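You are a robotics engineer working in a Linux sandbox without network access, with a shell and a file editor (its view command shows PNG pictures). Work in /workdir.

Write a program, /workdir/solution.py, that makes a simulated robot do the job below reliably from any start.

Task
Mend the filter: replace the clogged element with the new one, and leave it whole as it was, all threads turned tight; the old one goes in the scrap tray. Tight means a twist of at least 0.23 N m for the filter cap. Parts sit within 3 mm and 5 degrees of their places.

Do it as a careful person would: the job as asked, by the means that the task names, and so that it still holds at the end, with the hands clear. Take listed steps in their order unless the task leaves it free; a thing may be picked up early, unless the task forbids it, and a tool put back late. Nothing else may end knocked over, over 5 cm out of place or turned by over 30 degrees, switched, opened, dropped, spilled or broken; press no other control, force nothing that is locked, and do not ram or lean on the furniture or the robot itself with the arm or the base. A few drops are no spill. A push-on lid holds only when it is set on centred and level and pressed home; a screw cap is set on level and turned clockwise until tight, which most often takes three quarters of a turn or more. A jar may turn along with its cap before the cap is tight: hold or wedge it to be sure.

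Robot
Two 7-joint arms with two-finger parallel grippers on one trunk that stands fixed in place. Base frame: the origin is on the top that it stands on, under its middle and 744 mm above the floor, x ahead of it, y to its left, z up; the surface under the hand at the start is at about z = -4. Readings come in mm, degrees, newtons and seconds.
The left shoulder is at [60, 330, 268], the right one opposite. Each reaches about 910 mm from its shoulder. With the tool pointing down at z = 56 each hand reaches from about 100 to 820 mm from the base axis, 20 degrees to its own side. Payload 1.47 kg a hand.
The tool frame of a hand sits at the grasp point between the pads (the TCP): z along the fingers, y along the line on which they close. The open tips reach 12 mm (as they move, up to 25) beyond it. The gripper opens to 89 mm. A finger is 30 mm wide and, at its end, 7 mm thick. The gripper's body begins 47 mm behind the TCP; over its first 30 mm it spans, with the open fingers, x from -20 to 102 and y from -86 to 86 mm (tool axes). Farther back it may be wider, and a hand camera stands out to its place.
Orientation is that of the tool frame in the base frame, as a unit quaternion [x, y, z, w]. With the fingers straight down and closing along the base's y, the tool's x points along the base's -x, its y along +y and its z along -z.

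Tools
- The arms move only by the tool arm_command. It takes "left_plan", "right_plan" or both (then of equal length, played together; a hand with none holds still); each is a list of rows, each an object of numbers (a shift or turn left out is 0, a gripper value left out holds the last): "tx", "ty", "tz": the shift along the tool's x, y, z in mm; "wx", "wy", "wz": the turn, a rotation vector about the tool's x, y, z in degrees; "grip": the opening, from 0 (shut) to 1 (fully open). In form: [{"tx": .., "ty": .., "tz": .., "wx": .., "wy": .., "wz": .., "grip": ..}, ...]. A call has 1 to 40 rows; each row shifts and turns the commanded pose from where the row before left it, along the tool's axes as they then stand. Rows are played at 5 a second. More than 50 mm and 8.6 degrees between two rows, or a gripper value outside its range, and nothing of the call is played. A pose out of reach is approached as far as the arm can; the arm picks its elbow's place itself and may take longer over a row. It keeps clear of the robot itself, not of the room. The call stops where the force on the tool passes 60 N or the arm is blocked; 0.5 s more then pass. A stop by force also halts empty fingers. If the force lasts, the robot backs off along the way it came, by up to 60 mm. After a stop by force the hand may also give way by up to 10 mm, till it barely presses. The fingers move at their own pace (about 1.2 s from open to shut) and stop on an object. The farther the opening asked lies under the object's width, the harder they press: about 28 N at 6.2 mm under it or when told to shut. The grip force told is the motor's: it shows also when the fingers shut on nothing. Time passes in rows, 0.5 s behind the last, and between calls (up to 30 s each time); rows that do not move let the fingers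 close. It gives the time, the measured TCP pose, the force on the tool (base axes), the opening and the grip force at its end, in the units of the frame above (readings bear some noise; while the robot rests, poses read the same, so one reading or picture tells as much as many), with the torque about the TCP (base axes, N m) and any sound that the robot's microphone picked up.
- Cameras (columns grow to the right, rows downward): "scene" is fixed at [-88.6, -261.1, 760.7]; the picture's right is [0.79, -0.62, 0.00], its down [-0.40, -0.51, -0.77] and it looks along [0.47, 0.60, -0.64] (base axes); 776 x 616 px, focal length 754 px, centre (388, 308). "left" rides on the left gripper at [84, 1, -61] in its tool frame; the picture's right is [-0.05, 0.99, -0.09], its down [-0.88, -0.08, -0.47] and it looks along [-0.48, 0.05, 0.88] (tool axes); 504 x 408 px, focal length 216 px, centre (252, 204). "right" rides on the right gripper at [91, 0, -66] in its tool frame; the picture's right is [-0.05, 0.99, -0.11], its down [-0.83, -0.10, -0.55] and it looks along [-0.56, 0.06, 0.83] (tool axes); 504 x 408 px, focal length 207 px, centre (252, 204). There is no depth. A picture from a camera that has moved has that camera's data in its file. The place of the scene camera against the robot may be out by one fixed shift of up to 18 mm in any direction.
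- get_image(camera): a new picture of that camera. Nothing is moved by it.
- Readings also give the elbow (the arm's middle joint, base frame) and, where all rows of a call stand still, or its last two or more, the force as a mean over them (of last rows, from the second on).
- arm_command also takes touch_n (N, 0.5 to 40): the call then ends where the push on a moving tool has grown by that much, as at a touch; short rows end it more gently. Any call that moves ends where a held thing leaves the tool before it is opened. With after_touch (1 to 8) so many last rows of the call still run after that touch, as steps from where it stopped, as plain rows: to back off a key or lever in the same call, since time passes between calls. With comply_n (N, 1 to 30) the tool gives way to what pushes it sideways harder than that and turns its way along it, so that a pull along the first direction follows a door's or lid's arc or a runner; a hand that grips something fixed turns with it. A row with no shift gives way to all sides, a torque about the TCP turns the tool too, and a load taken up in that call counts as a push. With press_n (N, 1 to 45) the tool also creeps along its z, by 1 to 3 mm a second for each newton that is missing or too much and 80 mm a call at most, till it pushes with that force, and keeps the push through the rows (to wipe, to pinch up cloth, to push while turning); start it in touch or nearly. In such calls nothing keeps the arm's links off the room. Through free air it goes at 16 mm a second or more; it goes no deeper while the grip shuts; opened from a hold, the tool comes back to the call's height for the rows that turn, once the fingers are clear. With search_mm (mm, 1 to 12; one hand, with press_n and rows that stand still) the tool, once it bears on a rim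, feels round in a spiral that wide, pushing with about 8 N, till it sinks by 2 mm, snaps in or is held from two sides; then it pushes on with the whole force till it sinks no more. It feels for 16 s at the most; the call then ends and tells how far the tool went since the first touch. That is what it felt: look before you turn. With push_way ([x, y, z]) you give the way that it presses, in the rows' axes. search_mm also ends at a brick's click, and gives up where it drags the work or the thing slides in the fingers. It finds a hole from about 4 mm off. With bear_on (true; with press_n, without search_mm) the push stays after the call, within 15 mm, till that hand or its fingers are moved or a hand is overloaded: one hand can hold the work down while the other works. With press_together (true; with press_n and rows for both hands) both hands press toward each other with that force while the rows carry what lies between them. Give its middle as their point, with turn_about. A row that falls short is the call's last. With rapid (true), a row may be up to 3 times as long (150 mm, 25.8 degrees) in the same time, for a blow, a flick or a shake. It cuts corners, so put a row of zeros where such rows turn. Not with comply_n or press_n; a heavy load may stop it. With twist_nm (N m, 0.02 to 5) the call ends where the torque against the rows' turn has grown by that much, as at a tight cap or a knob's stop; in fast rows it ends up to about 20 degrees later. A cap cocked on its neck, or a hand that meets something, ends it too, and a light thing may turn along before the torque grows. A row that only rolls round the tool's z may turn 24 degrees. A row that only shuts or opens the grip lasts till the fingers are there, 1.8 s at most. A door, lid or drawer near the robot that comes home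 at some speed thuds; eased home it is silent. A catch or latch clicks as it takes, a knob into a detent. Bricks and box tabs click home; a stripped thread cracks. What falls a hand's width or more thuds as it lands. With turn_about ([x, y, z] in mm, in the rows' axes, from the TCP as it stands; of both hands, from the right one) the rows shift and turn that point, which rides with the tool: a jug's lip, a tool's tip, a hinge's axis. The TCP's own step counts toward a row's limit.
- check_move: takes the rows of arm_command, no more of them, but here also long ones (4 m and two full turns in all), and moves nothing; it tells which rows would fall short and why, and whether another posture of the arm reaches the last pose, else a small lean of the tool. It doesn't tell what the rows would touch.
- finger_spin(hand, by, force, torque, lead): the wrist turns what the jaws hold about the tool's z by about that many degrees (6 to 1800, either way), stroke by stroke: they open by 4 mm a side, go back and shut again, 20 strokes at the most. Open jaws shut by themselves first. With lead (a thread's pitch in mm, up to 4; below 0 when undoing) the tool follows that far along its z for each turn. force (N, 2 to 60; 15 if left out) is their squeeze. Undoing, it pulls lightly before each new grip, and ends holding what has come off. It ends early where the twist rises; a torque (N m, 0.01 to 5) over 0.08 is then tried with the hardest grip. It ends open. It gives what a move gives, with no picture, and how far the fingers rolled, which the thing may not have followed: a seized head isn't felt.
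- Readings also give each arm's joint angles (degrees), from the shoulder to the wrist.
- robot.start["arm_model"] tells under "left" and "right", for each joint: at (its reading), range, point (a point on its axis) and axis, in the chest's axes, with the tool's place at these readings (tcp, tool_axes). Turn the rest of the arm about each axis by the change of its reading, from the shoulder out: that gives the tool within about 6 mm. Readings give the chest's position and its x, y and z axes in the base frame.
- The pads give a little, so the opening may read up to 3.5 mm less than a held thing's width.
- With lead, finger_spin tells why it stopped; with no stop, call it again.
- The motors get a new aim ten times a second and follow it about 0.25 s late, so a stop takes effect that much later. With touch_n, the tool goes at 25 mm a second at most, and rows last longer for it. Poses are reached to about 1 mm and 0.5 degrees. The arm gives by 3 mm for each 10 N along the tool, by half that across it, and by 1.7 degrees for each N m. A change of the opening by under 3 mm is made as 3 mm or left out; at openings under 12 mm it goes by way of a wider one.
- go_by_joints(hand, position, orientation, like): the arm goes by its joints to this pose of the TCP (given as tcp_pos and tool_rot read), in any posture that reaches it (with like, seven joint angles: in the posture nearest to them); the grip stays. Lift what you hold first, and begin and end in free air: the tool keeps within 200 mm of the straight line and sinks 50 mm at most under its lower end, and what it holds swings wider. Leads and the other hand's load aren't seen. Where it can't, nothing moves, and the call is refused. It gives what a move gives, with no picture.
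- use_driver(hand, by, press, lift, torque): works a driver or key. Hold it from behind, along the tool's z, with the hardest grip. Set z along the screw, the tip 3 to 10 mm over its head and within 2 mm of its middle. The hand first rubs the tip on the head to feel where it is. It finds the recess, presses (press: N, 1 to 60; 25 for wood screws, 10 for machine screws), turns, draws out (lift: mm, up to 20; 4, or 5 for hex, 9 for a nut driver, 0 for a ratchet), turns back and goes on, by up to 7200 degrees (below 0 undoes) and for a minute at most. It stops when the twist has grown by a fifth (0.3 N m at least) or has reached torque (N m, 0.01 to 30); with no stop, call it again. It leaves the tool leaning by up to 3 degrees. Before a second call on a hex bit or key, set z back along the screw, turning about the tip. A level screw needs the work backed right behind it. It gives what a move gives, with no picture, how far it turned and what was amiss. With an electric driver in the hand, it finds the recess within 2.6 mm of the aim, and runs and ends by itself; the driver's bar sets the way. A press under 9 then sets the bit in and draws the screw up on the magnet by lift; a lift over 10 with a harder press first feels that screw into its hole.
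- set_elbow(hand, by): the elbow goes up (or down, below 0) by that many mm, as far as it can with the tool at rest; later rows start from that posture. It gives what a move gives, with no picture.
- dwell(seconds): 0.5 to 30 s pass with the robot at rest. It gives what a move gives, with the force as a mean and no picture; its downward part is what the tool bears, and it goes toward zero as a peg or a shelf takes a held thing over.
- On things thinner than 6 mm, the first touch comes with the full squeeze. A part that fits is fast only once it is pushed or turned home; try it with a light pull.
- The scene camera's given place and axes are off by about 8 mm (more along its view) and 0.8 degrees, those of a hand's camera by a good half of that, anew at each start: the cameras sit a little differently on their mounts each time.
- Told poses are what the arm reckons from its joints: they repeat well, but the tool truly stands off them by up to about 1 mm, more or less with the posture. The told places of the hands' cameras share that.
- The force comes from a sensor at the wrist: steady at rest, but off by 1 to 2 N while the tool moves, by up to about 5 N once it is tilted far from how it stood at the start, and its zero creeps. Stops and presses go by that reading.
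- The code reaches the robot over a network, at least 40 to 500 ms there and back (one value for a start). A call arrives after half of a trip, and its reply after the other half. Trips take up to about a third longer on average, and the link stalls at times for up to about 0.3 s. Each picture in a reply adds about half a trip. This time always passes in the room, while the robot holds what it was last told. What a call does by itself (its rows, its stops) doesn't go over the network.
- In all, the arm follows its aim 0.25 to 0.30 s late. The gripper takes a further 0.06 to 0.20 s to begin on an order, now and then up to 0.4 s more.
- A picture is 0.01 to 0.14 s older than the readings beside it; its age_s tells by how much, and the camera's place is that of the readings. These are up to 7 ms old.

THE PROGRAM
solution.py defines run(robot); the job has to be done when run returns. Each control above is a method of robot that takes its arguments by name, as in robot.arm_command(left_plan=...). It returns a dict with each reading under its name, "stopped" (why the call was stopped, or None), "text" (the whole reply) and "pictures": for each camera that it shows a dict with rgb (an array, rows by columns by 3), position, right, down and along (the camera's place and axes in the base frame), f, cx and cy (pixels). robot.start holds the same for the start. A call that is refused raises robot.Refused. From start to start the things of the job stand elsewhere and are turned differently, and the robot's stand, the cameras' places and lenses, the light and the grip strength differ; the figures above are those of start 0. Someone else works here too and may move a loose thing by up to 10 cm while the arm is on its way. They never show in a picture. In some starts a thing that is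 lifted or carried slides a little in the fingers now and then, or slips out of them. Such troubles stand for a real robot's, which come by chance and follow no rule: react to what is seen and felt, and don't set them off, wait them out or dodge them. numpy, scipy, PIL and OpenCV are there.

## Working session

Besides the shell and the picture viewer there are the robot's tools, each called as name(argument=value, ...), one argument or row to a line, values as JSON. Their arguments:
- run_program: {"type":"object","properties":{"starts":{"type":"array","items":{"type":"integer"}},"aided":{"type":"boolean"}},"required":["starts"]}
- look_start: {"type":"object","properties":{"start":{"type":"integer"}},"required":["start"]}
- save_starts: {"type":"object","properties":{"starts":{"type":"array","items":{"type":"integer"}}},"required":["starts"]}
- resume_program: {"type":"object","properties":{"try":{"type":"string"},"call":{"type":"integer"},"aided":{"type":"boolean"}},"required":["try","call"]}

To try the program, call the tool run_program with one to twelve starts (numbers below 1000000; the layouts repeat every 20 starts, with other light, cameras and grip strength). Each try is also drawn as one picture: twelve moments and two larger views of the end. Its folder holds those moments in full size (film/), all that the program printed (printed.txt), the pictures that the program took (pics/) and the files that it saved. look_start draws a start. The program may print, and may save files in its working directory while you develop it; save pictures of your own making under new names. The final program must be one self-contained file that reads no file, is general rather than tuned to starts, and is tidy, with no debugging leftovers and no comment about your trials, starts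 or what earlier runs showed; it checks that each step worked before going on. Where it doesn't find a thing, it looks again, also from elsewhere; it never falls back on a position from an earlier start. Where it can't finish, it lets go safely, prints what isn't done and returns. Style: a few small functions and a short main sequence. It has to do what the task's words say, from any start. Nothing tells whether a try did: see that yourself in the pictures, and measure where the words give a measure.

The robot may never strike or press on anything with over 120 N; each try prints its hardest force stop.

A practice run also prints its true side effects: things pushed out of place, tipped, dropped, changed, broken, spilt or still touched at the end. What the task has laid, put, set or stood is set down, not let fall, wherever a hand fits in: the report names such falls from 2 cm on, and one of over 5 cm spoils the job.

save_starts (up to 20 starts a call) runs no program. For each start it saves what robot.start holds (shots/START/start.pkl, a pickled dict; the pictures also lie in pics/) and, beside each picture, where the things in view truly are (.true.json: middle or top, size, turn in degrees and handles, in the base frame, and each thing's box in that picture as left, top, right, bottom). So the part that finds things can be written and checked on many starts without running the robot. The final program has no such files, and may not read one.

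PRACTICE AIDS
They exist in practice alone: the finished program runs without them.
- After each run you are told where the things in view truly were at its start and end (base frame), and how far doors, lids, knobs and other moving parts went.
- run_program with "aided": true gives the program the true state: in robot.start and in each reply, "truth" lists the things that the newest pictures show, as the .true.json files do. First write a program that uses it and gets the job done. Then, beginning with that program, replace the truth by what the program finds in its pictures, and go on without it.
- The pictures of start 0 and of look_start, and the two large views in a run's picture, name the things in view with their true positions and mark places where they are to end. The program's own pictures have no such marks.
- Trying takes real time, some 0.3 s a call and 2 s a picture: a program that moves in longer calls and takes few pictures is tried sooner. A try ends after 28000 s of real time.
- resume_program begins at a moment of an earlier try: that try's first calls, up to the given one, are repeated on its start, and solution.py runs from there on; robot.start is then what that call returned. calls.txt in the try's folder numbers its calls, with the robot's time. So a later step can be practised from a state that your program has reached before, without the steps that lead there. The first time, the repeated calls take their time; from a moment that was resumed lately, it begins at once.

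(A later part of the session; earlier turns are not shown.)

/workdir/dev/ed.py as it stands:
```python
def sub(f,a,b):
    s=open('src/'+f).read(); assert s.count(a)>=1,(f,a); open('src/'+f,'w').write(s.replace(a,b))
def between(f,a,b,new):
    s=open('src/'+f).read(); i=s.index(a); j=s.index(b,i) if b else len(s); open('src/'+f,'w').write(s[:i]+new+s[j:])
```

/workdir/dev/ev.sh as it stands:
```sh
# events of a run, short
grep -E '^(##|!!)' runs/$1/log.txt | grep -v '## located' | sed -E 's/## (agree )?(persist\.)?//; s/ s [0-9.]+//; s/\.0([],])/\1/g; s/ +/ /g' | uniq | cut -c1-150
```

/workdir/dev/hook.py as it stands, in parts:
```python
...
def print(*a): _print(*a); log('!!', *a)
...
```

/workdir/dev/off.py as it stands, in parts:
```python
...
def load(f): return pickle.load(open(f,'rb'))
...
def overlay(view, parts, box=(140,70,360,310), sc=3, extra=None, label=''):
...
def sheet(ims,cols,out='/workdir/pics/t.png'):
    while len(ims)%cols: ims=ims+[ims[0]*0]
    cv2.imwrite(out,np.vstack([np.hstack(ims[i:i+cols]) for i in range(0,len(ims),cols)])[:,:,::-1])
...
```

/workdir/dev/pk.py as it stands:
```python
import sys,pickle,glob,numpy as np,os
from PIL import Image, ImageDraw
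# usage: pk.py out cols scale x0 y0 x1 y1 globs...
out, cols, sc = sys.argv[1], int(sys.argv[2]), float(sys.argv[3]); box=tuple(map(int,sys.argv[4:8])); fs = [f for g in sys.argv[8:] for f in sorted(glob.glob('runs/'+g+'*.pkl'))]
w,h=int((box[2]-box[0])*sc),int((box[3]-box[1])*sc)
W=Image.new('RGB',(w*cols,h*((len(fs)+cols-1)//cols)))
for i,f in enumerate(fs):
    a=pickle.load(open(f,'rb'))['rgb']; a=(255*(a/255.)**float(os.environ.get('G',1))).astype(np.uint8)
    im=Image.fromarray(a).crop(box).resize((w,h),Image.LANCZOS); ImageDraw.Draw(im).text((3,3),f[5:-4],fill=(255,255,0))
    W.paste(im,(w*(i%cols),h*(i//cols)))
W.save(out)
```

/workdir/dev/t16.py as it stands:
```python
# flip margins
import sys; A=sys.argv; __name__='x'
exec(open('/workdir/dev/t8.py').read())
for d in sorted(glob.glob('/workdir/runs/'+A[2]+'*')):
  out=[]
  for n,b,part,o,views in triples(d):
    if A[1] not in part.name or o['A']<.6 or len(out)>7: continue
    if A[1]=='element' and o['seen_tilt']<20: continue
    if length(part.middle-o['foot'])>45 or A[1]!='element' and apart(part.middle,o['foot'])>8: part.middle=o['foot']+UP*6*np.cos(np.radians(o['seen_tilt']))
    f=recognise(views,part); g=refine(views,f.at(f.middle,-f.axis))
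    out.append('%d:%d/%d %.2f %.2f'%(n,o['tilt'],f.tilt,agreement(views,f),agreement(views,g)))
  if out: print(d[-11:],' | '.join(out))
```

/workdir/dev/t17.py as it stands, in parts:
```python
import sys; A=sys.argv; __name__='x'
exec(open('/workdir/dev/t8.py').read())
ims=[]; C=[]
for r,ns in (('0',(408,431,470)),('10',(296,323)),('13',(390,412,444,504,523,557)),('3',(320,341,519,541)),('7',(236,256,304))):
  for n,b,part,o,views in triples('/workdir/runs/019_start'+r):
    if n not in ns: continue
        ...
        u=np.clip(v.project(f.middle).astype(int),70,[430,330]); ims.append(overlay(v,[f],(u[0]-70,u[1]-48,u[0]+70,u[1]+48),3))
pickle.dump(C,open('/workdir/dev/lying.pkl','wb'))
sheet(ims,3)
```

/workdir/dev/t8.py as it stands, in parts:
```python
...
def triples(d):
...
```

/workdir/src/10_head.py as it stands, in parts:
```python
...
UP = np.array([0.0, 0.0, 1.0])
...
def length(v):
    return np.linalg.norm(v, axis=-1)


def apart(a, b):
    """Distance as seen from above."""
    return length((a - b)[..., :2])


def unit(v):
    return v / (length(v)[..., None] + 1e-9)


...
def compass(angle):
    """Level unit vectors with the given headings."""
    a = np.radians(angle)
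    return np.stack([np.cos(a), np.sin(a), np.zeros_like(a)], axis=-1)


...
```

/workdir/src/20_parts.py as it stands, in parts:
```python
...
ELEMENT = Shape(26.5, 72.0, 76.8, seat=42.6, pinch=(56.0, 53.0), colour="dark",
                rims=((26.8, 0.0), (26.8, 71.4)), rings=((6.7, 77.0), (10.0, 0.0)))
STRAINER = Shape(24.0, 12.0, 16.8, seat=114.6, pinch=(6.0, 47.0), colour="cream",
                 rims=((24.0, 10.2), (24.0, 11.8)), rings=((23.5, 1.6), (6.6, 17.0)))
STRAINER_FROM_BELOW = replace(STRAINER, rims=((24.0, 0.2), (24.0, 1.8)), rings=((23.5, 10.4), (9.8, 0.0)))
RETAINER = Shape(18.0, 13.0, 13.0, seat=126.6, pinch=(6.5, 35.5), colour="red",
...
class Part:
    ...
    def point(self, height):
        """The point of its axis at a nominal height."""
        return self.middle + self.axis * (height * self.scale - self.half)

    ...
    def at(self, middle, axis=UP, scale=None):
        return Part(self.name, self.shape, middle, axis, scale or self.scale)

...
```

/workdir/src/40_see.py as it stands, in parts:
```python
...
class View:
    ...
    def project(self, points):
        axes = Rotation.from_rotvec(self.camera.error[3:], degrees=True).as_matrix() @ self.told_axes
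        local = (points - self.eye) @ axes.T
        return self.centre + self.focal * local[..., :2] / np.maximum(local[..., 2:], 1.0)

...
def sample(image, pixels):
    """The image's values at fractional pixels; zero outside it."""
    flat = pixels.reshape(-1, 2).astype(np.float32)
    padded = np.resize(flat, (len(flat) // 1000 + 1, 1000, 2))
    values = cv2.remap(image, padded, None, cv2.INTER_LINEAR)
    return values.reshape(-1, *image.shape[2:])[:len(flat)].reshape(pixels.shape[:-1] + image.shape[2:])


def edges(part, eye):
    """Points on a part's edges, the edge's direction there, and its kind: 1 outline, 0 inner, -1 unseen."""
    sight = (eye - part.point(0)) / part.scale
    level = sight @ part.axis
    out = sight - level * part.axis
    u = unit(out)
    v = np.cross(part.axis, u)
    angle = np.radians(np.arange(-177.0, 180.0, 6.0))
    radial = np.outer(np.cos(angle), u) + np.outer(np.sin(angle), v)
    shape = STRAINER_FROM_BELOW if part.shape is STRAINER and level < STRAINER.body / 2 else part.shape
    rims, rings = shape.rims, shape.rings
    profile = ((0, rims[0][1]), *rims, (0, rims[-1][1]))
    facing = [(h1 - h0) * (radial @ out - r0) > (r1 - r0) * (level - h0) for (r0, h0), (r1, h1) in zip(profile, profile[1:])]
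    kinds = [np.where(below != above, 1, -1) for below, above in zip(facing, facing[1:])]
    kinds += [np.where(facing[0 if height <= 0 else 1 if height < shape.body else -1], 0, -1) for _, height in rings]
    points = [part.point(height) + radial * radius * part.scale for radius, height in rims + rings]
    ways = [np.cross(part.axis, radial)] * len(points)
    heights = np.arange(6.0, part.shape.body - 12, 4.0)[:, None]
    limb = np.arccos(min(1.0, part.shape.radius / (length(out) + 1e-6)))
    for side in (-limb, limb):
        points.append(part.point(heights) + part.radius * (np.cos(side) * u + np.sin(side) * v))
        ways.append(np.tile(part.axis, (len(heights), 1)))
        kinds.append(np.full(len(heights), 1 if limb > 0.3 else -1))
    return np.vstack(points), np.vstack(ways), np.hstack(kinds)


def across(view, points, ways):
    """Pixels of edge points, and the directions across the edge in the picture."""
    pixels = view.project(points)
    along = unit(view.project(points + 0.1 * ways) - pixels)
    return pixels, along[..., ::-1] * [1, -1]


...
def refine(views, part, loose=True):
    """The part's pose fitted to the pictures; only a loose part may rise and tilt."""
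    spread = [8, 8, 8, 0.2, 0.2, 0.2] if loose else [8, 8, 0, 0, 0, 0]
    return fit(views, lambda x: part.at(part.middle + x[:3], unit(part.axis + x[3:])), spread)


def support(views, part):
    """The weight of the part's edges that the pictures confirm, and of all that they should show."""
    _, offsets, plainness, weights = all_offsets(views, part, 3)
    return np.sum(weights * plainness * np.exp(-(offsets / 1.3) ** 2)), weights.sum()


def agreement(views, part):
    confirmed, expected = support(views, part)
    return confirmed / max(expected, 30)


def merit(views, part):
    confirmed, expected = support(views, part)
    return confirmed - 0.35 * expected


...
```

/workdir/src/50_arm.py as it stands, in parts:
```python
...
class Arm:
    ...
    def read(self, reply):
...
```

View /workdir/pics/t.png

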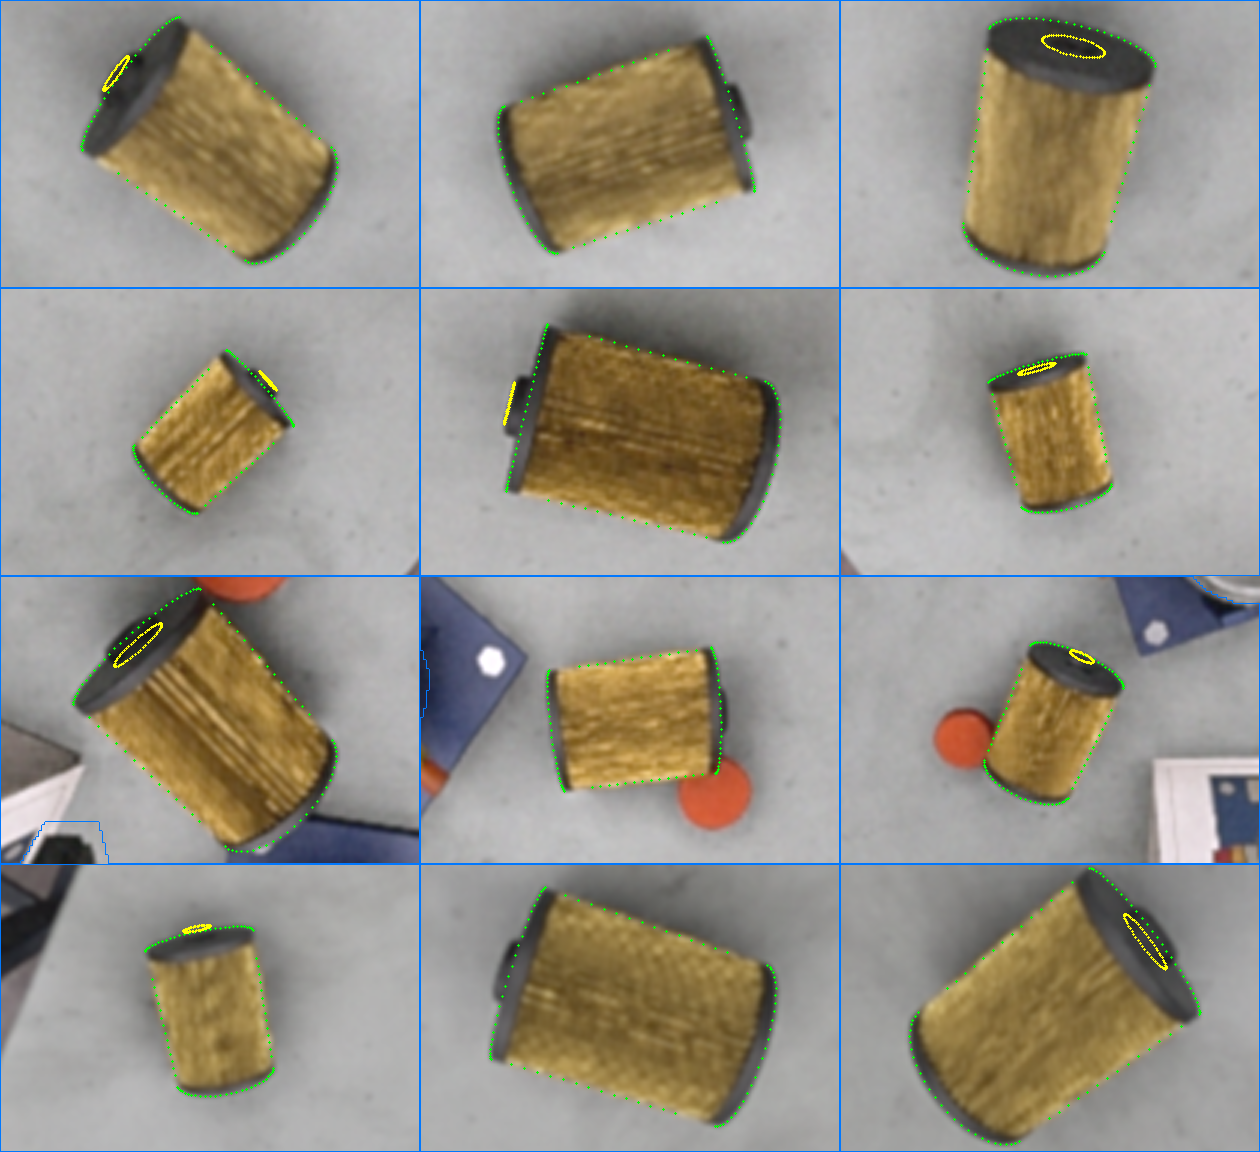

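```bash
cd /workdir && cat > dev/t18.py <<'EOF'
import sys; A=sys.argv; __name__='x'
exec(open('/workdir/dev/t8.py').read())
def ringscore(views,f,r,h):
    u=unit(np.cross(f.axis,[.8,0,.6])); rad=compass(np.arange(0,360,6.))@[u,np.cross(f.axis,u),f.axis]; out=[]
    for v in views:
        px,nm=across(v,f.point(h)+rad*r*f.scale,np.cross(f.axis,rad))
        a,b=sample(v.rgb,px+.5*nm),sample(v.rgb,px-.5*nm); out.append(length(a-b)/(.02+.065*a.mean(1)))
    return np.mean(np.minimum(out,3))
ims=[];S={}
for r in('3','10','11','7'):
  for n,b,part,o,views in triples('/workdir/runs/019_start'+r):
    if o['A']<.6 or part.shape not in(ELEMENT,STRAINER) or o['tilt'] not in(0,180) or apart(part.middle,o['foot'])>8 or o['foot'][2]>20: continue
    key=(part.name[-7:],o['tilt'])
    if len(S.get(key,[]))>=8 or (key,r) in S and key[0]=='trainer': continue
    f=refine(views,part.at(part.middle,UP*(1 if o['tilt']==0 else -1)))
    hs=(part.shape.body+np.arange(-8,8.1,.5)) if o['tilt']==0 else -np.arange(-8,8.1,.5); rs=np.arange(2,14.1,.5)
    S.setdefault(key,[]).append(np.array([[ringscore(views,f,rr,h) for rr in rs] for h in hs])); 
    if (key,r) not in S and r=='3':
      for v in views[:2]:
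        u=np.clip(v.project(f.middle+UP*f.half).astype(int),50,[430,330]); ims.append(overlay(v,[],(u[0]-48,u[1]-48,u[0]+48,u[1]+48),3,label=str(key)))
    S[key,r]=0
for k,v in S.items():
    if v==0: continue
    m=np.mean(v,0); pk=(m==cv2.dilate(m,np.ones((5,5)))); print(k,len(v),[(2+j/2,-8+i/2,round(m[i,j],2)) for i,j in zip(*map(np.ndarray.tolist,np.nonzero(pk))) if m[i,j]>.6*m.max()])
    im=cv2.resize((m[::-1]/3*255).astype(np.uint8),(288,288),interpolation=0); im=np.dstack([im]*3); cv2.putText(im,str(k),(3,14),0,.5,(255,255,0),1); ims.append(im)
sheet(ims,4)
EOF
python dev/t18.py
```

```text
('trainer', 0) 4 [(2.0, -8.0, np.float32(2.53)), (6.0, -5.0, np.float32(2.64)), (5.0, -0.5, np.float32(3.0)), (8.0, -0.5, np.float32(2.45)), (6.5, 3.0, np.float32(3.0)), (6.5, 3.5, np.float32(3.0)), (6.5, 4.0, np.float32(3.0)), (7.0, 4.0, np.float32(3.0)), (6.0, 4.5, np.float32(3.0)), (6.5, 4.5, np.float32(3.0)), (7.0, 4.5, np.float32(3.0)), (6.0, 5.0, np.float32(3.0)), (6.5, 5.0, np.float32(3.0)), (7.0, 5.0, np.float32(3.0)), (5.5, 5.5, np.float32(3.0)), (6.0, 5.5, np.float32(3.0)), (6.5, 5.5, np.float32(3.0)), (7.0, 5.5, np.float32(3.0)), (5.5, 6.0, np.float32(3.0)), (6.0, 6.0, np.float32(3.0)), (6.5, 6.0, np.float32(3.0)), (5.5, 6.5, np.float32(3.0)), (6.0, 6.5, np.float32(3.0)), (6.5, 6.5, np.float32(3.0)), (5.5, 7.0, np.float32(3.0)), (6.0, 7.0, np.float32(3.0)), (6.0, 7.5, np.float32(3.0))]
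('element', 0) 8 [(2.5, -8.0, np.float32(1.76)), (6.5, -4.0, np.float32(1.96)), (9.5, -1.5, np.float32(2.08)), (8.5, 1.0, np.float32(2.35)), (6.5, 4.0, np.float32(2.91))]
('element', 180) 5 [(7.5, -0.5, np.float32(2.94))]
('trainer', 180) 4 [(6.5, -7.0, np.float32(3.0)), (10.5, -1.0, np.float32(2.89)), (7.0, 4.5, np.float32(2.01)), (5.0, 7.5, np.float32(1.93))]
```

View /workdir/pics/t.png

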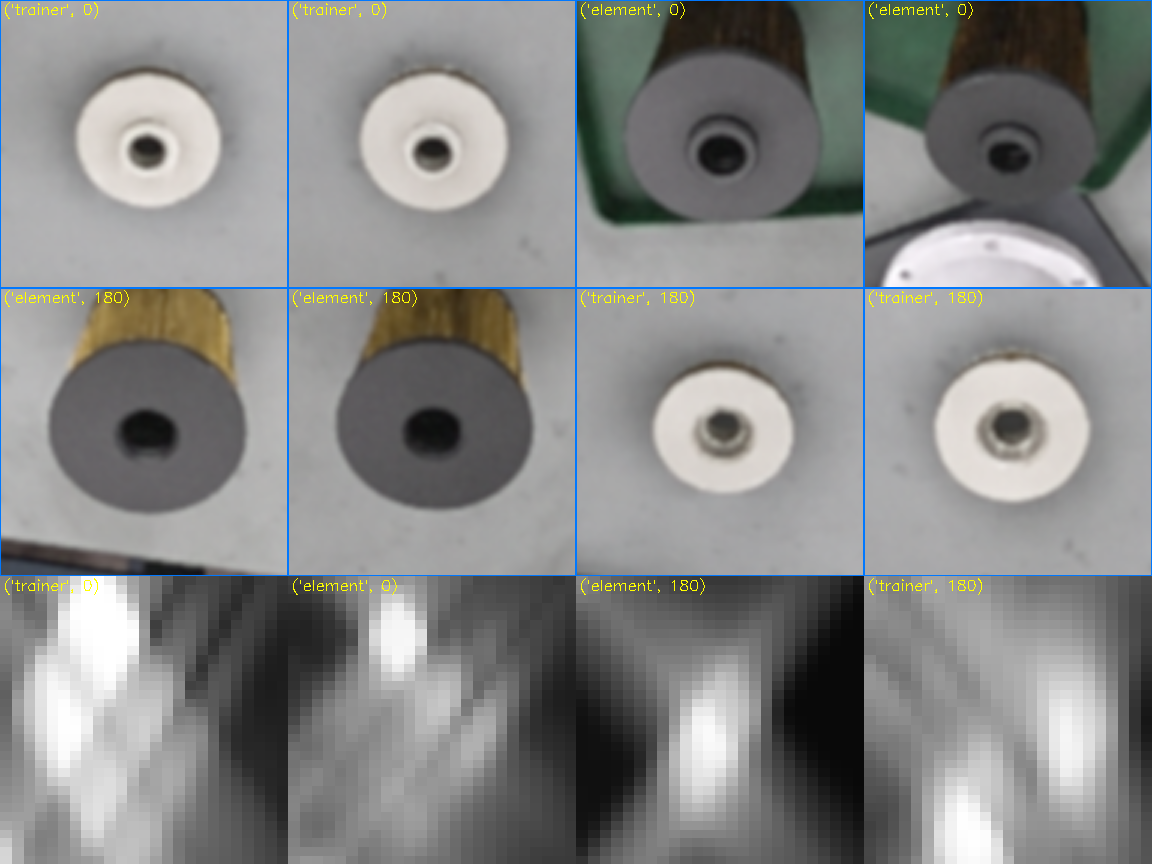

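```bash
cd /workdir && python - <<'EOF'
exec(open('dev/ed.py').read())
sub('20_parts.py','rings=((23.5, 10.4), (9.8, 0.0)))','rings=((23.5, 10.4), (10.5, 0.7), (6.5, 5.9)))')
sub('20_parts.py','rings=((6.7, 77.0), (10.0, 0.0)))','rings=((6.7, 77.0), (9.5, 76.5), (7.5, 0.4)))')
between('40_see.py','    kinds += [np.where(facing[0 if','    points = [part.point(height)','''    for radius, height in rings:
        face = facing[1 if radius > 0.9 * shape.radius else 0 if height < shape.body / 2 else -1]
        peeping = length(radial * radius * (shape.body - level) + out * (height - shape.body)) > shape.radius * (height - level)
        kinds.append(np.where(face | peeping & (height > shape.body), 0, -1))
''')
EOF
cat > dev/t19.py <<'EOF'
import sys; A=sys.argv; __name__='x'
exec(open('/workdir/dev/t8.py').read())
C={(r,n):(m,a) for r,n,m,a in load('/workdir/dev/lying.pkl')}
for r in sorted({k[0] for k in C}):
  for n,b,part,o,views in triples('/workdir/runs/019_start'+r):
    if (r,n) not in C: continue
    m,a=C[r,n]; t=(np.array(o['centre'])-m)@a; a=a*np.sign(t)
    f,g=[refine(views,part.at(m,s*a)) for s in(1,-1)]
    print(r,n,part.name[:3],'t %.1f'%abs(t),'A %.2f %.2f  merit %.1f  same pose %.1f'%(agreement(views,f),agreement(views,g),merit(views,f)-merit(views,g),merit(views,f)-merit(views,f.at(f.middle,-f.axis))),[round((v.eye-m)@a) for v in views],np.round(np.subtract(support(views,f),support(views,g))))
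EOF
python dev/t16.py strainer 019 > /tmp/a.txt & python dev/t19.py > /tmp/b.txt; wait; cat /tmp/a.txt /tmp/b.txt
```

```text
/019_start0 238:0/0 0.85 0.71 | 266:0/1 0.88 0.69 | 534:0/0 0.91 0.67 | 559:0/0 0.85 0.69
019_start10 237:0/0 0.89 0.74 | 264:0/0 0.89 0.72 | 484:0/0 0.89 0.71 | 515:180/179 0.88 0.82 | 534:180/179 0.87 0.81 | 564:180/179 0.84 0.76 | 594:180/179 0.85 0.76 | 636:180/179 0.84 0.73
019_start11 225:0/0 0.91 0.76 | 251:0/0 0.91 0.73 | 331:0/0 0.89 0.74 | 384:0/179 0.84 0.76 | 404:0/179 0.83 0.75 | 453:180/179 0.85 0.76 | 471:180/179 0.83 0.75 | 510:180/179 0.82 0.74
019_start13 151:0/0 0.91 0.72 | 177:0/0 0.92 0.73 | 624:0/0 0.90 0.72 | 649:0/0 0.92 0.74
/019_start3 213:0/0 0.86 0.70 | 241:0/0 0.89 0.72 | 610:0/0 0.89 0.71 | 631:180/179 0.83 0.75 | 651:180/179 0.84 0.74 | 691:180/179 0.84 0.74 | 712:180/179 0.85 0.73 | 752:180/179 0.83 0.74
/019_start6 193:0/0 0.87 0.70 | 225:0/0 0.86 0.72 | 308:0/0 0.87 0.74 | 333:0/0 0.88 0.73
/019_start7 162:0/0 0.93 0.69 | 193:0/0 0.91 0.71 | 453:0/0 0.93 0.70 | 475:180/178 0.91 0.79 | 497:180/179 0.89 0.80 | 533:159/179 0.85 0.73 | 556:159/177 0.88 0.79 | 577:180/179 0.88 0.79
0 408 new t 2.2 A 0.81 0.71  merit 24.1  same pose 50.5 [-81, 1, -52] [ 11. -38.]
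0 431 new t 2.4 A 0.80 0.66  merit 46.2  same pose 60.7 [-48, 91, -62] [ 38. -24.]
0 470 new t 2.0 A 0.82 0.76  merit 50.0  same pose 77.9 [67, 23, -86] [71. 60.]
10 296 clo t 1.9 A 0.73 0.59  merit 46.3  same pose 65.4 [72, -51, -73] [ 36. -30.]
10 323 clo t 2.2 A 0.84 0.64  merit 54.2  same pose 90.7 [-57, -29, 90] [ 33. -60.]
13 390 new t 1.2 A 0.82 0.73  merit 50.8  same pose 58.1 [-74, 55, 26] [64. 37.]
13 412 new t 1.2 A 0.78 0.66  merit 50.3  same pose 56.0 [-52, 56, 4] [53.  7.]
13 444 new t 2.8 A 0.79 0.78  merit 31.9  same pose 54.0 [64, 36, -74] [54. 64.]
13 504 new t 1.5 A 0.77 0.72  merit 19.8  same pose 31.8 [66, -3, -124] [17. -7.]
13 523 new t 2.1 A 0.76 0.71  merit 20.7  same pose 30.2 [69, -2, -124] [21.  1.]
13 557 new t 3.3 A 0.76 0.71  merit 31.2  same pose 35.0 [67, 37, -71] [42. 30.]
3 320 new t 2.1 A 0.75 0.74  merit 25.7  same pose 54.8 [-88, 22, 66] [47. 60.]
3 341 new t 2.5 A 0.74 0.76  merit 17.1  same pose 34.3 [-91, 20, 65] [38. 60.]
3 519 new t 2.6 A 0.52 0.49  merit 13.2  same pose 23.3 [23, -41, -135] [13.  0.]
3 541 new t 2.2 A 0.82 0.77  merit 33.6  same pose 62.9 [62, 11, -92] [45. 32.]
7 236 clo t 1.9 A 0.80 0.69  merit 56.5  same pose 72.1 [83, -52, 13] [66. 27.]
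7 256 clo t 2.0 A 0.78 0.72  merit 38.3  same pose 63.9 [87, -47, 15] [55. 48.]
7 304 clo t 2.2 A 0.86 0.73  merit 25.4  same pose 34.1 [-71, -13, 90] [  8. -51.]
```

```bash
cd /workdir && cat > dev/t20.py <<'EOF'
import sys; A=sys.argv; __name__='x'
exec(open('/workdir/dev/t8.py').read())
for d in sorted(glob.glob('/workdir/runs/'+A[1]+'*')):
  out=[]
  for n,b,part,o,views in triples(d):
    if part.shape is not ELEMENT or o['A']<.6 or o['tilt'] not in (0,180) or apart(part.middle,o['foot'])>8 or len(out)>5 and o['tilt']==0: continue
    a=UP*(1 if o['tilt']==0 else -1); f,g=[refine(views,part.at(part.middle,s*a)) for s in(1,-1)]
    out.append('%s%.2f/%d/%.1f'%('F'*(o['tilt']>0),agreement(views,f),merit(views,f)-merit(views,g),f.middle[2]-part.middle[2]))
  if out: print(d[-11:],' '.join(out))
EOF
python dev/t20.py 019 > /tmp/a.txt & python dev/t20.py 018 > /tmp/b.txt; wait; cat /tmp/a.txt /tmp/b.txt; bash dev/ev.sh 019_start19 | sed -n 7,16p;  grep -E "close_on" runs/019_start19/log.txt | tail -8 | cut -c1-150; bash dev/ev.sh 019_start5 | sed -n 7,14p; bash dev/ev.sh 019_start2 | sed -n '/INJECT/,$p' | head -16
```

```text
/019_start0 0.72/39/-0.3 0.78/49/0.2 0.77/43/0.9 0.86/59/0.3 0.84/42/0.0 0.78/49/0.6
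019_start10 0.76/51/0.5 0.79/20/0.8 0.85/48/0.7 0.78/30/1.5 0.76/44/1.5 0.82/55/0.7
019_start11 0.74/42/0.0 0.85/21/0.8 0.83/46/0.4 0.77/42/0.0 0.78/43/0.2 0.76/36/0.3
019_start13 0.74/44/0.7 0.78/48/1.2 0.82/49/0.1 0.81/48/0.1 0.80/57/0.6 0.82/47/0.0
/019_start3 0.77/44/0.6 0.77/42/0.7 0.82/45/-0.3 0.79/55/1.2 F0.87/47/-1.1 F0.88/56/-0.6 F0.87/49/-0.6 F0.85/51/-0.7 F0.86/53/-0.8
/019_start6 0.74/50/-0.3 0.81/48/1.0 0.80/50/0.1 0.79/50/-0.1
/019_start7 0.65/3/0.5 0.86/48/0.1 0.86/45/0.3 0.86/47/0.3 0.81/52/0.1 0.80/35/0.3
/018_start0 0.72/41/-0.3 0.78/50/0.4 0.81/46/0.3 0.80/40/0.3 0.77/45/0.7 0.81/38/0.2
/018_start1 0.72/40/0.2 0.81/38/0.1 0.82/34/0.2 0.77/40/0.5 0.77/37/0.6
018_start10 0.73/47/0.5 0.76/45/1.1 0.81/50/0.7 0.75/45/0.7
018_start14 0.76/48/0.3 0.78/50/0.6 0.83/62/0.3 0.79/45/0.4 0.80/48/0.4
018_start16 0.60/-12/0.9 0.79/28/0.4 0.75/35/0.3 0.73/25/0.3 0.77/32/-0.2 0.63/-6/0.7
018_start18 0.71/35/0.2 0.78/34/1.1 0.83/46/0.2 0.76/30/0.1 0.75/32/0.5
018_start19 0.71/36/0.7
/018_start6 0.69/36/-0.3 0.80/51/0.8 0.77/29/0.7 0.77/43/-0.3
/018_start8 0.73/42/0.2 0.76/45/0.2 0.82/42/0.6 0.77/39/0.1
!! INJECT slip cap [266. 72.1 271.5]
!! Trying again: injected slip of the cap
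take_off.locate.locate cap foot [286.22 50.43 6.13] tilt 38.7 A 0.29 | true ([179, 115], [-3, 98], 180)
take_off.locate.locate cap foot [178.18 114.54 18.32] tilt 0.1 A 0.89 | true ([179, 115], [-3, 98], 180)
!! Trying again: the cap isn't between the fingers
take_off.locate.locate cap foot [178.11 114.46 18.75] tilt 0.2 A 0.90 | true ([179, 115], [-3, 98], 180)
!! Trying again: the cap isn't between the fingers
take_off.locate.locate cap foot [178.15 114.5 18.56] tilt 0.1 A 0.89 | true ([179, 115], [-3, 98], 180)
!! Trying again: the cap isn't between the fingers
take_off.locate.locate cap foot [178.12 114.28 18.52] tilt 0.3 A 0.88 | true ([179, 115], [-3, 98], 180)
270 close_on.grip._play2 t 424.9 [178.3, 114.0, 158.8] F [0.0, 0.8, 0.4] Tz -0.01 w 58.8 0.0 j [55, 3, 21, 126, -1, 51, 1]  
271 pick.close_on._play2 t 426.1 [178.0, 114.5, 150.8] F [-0.3, 0.7, 0.3] Tz -0.02 w 58.8 0.1 j [55, 4, 21, 126, -2, 50, 2]  
272 pick.close_on._play2 t 428.4 [178.1, 114.5, 132.0] F [-0.4, 0.5, 0.0] Tz -0.01 w 58.8 0.0 j [55, 6, 21, 127, -3, 47, 2]  
288 close_on.grip._play2 t 453.2 [178.5, 114.8, 157.0] F [-0.7, 0.6, 0.4] Tz -0.01 w 58.8 0.1 j [48, 4, 28, 126, -2, 51, 1]  
289 pick.close_on._play2 t 454.5 [178.1, 114.2, 150.7] F [-0.4, 0.6, 0.7] Tz -0.02 w 58.4 0.1 j [48, 4, 28, 126, -2, 50, 2]  
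290 pick.close_on._play2 t 456.6 [178.2, 113.6, 132.9] F [-0.7, 0.5, 0.3] Tz -0.02 w 58.4 0.0 j [48, 6, 28, 128, -4, 47, 3]  
    close_on(arm, bench, part, approach(arm, bench, poses, costs))
  File "solution.py", line 912, in close_on
!! INJECT slip cap [259.9 132.2 264.3]
!! Trying again: injected slip of the cap
take_off.locate.locate cap foot [303.16 185.05 7.72] tilt 76.7 A 0.23 | true ([125, -15], [-21, 86], 90)
take_off.locate.locate cap foot [139.99 -60.52 32.99] tilt 90.7 A 0.74 | true ([125, -15], [-21, 86], 90)
!! Trying again: the hand met something on its way to the cap
take_off.locate.locate cap foot [124.62 -66.15 31.59] tilt 89.7 A 0.70 | true ([111, -20], [-14, 80], 90)
!! Trying again: there is no pose in reach
take_off.locate.locate cap foot [124.03 -66.33 31.02] tilt 89.4 A 0.75 | true ([111, -20], [-14, 80], 90)
!! INJECT slip retainer [339.8 210.3 182.4]
!! Trying again: injected slip of the retainer
take_off.locate.locate retainer foot [309.32 199.88 24.42] tilt 49.1 A 0.08 | true ([502, 1418], [-746, -732], 0)
take_off.locate.locate retainer foot [240.64 122.89 -7.98] tilt 80.7 A 0.55 | true ([502, 1418], [-746, -732], 0)
take_off.locate.locate retainer foot [241.83 21.65 22.4 ] tilt 81.8 A 0.42 | true ([502, 1418], [-746, -732], 0)
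take_off.locate.locate retainer foot [230.56 165.33 -14.39] tilt 71.5 A 0.40 | true ([502, 1418], [-746, -732], 0)
take_off.locate.locate retainer foot [244.75 31.36 38.31] tilt 79.3 A 0.45 | true ([502, 1418], [-746, -732], 0)
take_off.locate.locate retainer foot [257.08 171.5 -14.11] tilt 37.6 A 0.29 | true ([502, 1418], [-746, -732], 0)
!! Trying again: the retainer isn't to be found
take_off.locate.locate retainer foot [242.55 23.34 25.05] tilt 81.8 A 0.43 | true ([502, 1418], [-746, -732], 0)
take_off.locate.locate retainer foot [267.67 179.98 11.33] tilt 66.7 A 0.29 | true ([502, 1418], [-746, -732], 0)
take_off.locate.locate retainer foot [242.72 174.45 -14.4 ] tilt 88.4 A 0.44 | true ([502, 1418], [-746, -732], 0)
take_off.locate.locate retainer foot [229.34 17.17 -19.38] tilt 81.6 A 0.43 | true ([502, 1418], [-746, -732], 0)
take_off.locate.locate retainer foot [227.68 30.75 55.03] tilt 66.9 A 0.51 | true ([502, 1418], [-746, -732], 0)
!! Trying again: the hand met something on its way to the retainer
take_off.locate.locate retainer foot [248.5 32.58 43.59] tilt 79.3 A 0.50 | true ([502, 1418], [-746, -732], 0)
```

```bash
cd /workdir && grep -B6 "forearm" runs/019_start7/log.txt | grep -v CHECK | head -8 | cut -c1-200; echo; grep -B3 -m2 "met something" runs/019_start7/log.txt | cut -c1-170; echo; bash dev/ev.sh 019_start3 | sed -n '/locate new/,/INJECT slip new/p' | head -12; grep -B7 -m1 "element didn't go home" runs/019_start3/log.txt | cut -c1-220; grep -E "scrap.locate.inspect PIC" runs/018_start16/log.txt | head -3; G=0.6 python dev/pk.py pics/t.png 3 1 40 20 464 330 '019_start19/11[0-9]_' '018_start16/20[0-9]_*inspect' '018_start16/19[6-9]_scrap*inspect'
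```

```text
507 pick.approach._play2 t 973.8 [369.5, -67.3, 335.2] F [0.5, 1.1, -0.6] Tz -0.02 w 88.8 0.0 j [64, -52, -28, 169, 8, -4, -31]  
508 close_on.grip._play2 t 975.2 [369.5, -67.3, 335.1] F [0.5, 1.1, -0.6] Tz -0.02 w 68.8 0.1 j [64, -52, -28, 169, 8, -4, -31]  
509 pick.close_on._play2 t 984.0 [365.7, -71.7, 135.3] F [0.4, 1.1, -0.6] Tz -0.03 w 68.8 0.0 j [130, -49, -110, 175, -10, -57, -54]  
510 pick.close_on._play2 t 989.0 [363.7, -75.7, 35.5] F [0.3, 1.4, -0.7] Tz -0.06 w 68.8 0.1 j [142, -73, -136, 165, -25, -66, -70]  
511 pick.close_on._play2 t 990.9 [368.9, -67.7, 26.9] F [-1.0, 0.2, 1.3] Tz -0.05 w 68.8 0.4 j [144, -75, -136, 163, -24, -66, -70]  
512 grips.grip._play2 t 993.0 [369.5, -67.3, 26.5] F [0.4, 1.1, -0.8] Tz -0.03 w 50.0 27.2 j [144, -75, -136, 163, -24, -67, -70]  {'the right forearm leant on something, up to 5 N': ''}
--
## agree install.locate.locate strainer foot [312.35 412.83   1.22] tilt 0.7 s 1.051 A 0.78 | true ([313.0, 413.0], [-4.0, 13.0], 180)

249 pick.close_on._play2 t 459.6 [416.8, -213.4, 48.1] F [0.1, 0.2, 0.2] Tz 0.0 w 76.0 0.1 j [17, 0, 4, 156, 79, 13, 74]  
250 pick.close_on._play2 t 462.0 [420.9, -207.9, 34.8] F [0.4, 0.9, 0.8] Tz -0.01 w 76.0 0.2 j [18, 4, 5, 153, 87, 11, 66] stopped in row 8 (right hand): the force on the
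251 close_on.rise._play2 t 463.4 [420.2, -208.7, 54.5] F [0.3, 0.6, 0.3] Tz 0.01 w 76.0 0.1 j [17, -1, 4, 155, 75, 13, 78]  
!! Trying again: the hand met something on its way to the clogged element
--
267 pick.close_on._play2 t 490.2 [411.3, -220.3, 36.7] F [0.3, 1.1, -0.3] Tz -0.03 w 76.0 0.3 j [10, 14, -18, 162, 118, 66, -172]  
268 pick.close_on._play2 t 491.9 [415.8, -216.4, 33.8] F [0.9, 1.4, 1.0] Tz 0.01 w 76.0 0.4 j [11, 15, -18, 161, 119, 67, -173] stopped in row 5 (right hand): the force o
269 close_on.rise._play2 t 493.3 [414.7, -216.1, 51.9] F [0.8, 1.2, -0.9] Tz 0.0 w 76.0 0.1 j [11, 9, -18, 162, 117, 62, -169]  
!! Trying again: the hand met something on its way to the clogged element

install.locate.locate new element foot [204.24 46.63 67.61] tilt 180.0 A 0.84 | true ([204, 47], [-8, 74], 0)
install.set_aside.check_hold new element foot [ 359.58 -633.41 153.16] tilt 94.4 A 0.77 | true ([325, -648], [121, 185], 90)
install.set_aside.check_hold new element foot [ 357.84 -633.26 152.32] tilt 89.7 A 0.44 | true ([325, -648], [121, 185], 90)
!! Trying again: the new element slid in the fingers
install.set_aside.check_hold new element foot [ 432.44 -630.16 148.35] tilt 90.0 A 0.81 | true ([400, -649], [110, 180], 95)
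install.set_aside.check_hold new element foot [ 432.11 -629.62 142.3 ] tilt 90.2 A 0.73 | true ([400, -649], [110, 180], 95)
lower 0.88 [-0.35 0.14 0.88]
install.locate.locate new element foot [ 371.96 -681.6 19.5 ] tilt 90.8 A 0.77 | true ([405, -659], [-16, 55], 90)
scrap.locate.locate clogged element foot [ 164.97 -174.82 -3.34] tilt 0.3 A 0.86 | true ([165, -174], [-5, 77], 0)
install.locate.locate new element foot [ 435.28 -640.54 18.99] tilt 89.5 A 0.77 | true ([405, -659], [-16, 55], 90)
lower 5.52 [ 0.12 -0.27 5.52]
install.locate.locate new element foot [ 520.11 -650.59 -2.76] tilt 0.3 A 0.77 | true ([520, -650], [-9, 74], 180)
389 install.check_hold PIC
390 push_home.lower._play2 t 682.2 [318.6, -91.8, 177.3] F [-0.4, -0.4, -0.6] Tz -0.01 w 57.5 27.2 j [52, -19, -9, 145, -4, 55, -72]  
391 push_home.lower._play2 t 685.4 [319.0, -90.9, 127.3] F [-1.4, -0.5, -0.1] Tz -0.02 w 57.5 27.8 j [52, -14, -10, 149, -3, 45, -73] stopped in row 12 (right hand): the force on the tool change 
## lower 22.77 [ 0.71 -0.23 22.77]
392 push_home.rise._play2 t 686.9 [319.2, -90.7, 127.2] F [-1.6, -1.1, 0.3] Tz -0.02 w 57.5 27.3 j [52, -14, -10, 149, -3, 45, -73] stopped in row 5 (right hand): the force on the tool changed 
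393 install.push_home._play2 t 690.5 [317.7, -91.2, 110.5] F [-0.1, -0.3, -0.1] Tz -0.02 w 57.5 27.7 j [52, -12, -9, 151, -3, 40, -72] stopped in row 3 (right hand): it sank and bears again, or i {'the right tool went si
394 push_home.rise._play2 t 692.0 [318.1, -90.7, 110.4] F [-0.4, -0.7, 0.5] Tz -0.02 w 57.5 27.0 j [52, -12, -9, 151, -3, 41, -73] stopped in row 5 (right hand): the force on the tool changed 
!! Trying again: the new element didn't go home
205 scrap.locate.inspect PIC
208 scrap.locate.inspect PIC
211 scrap.locate.inspect PIC
```

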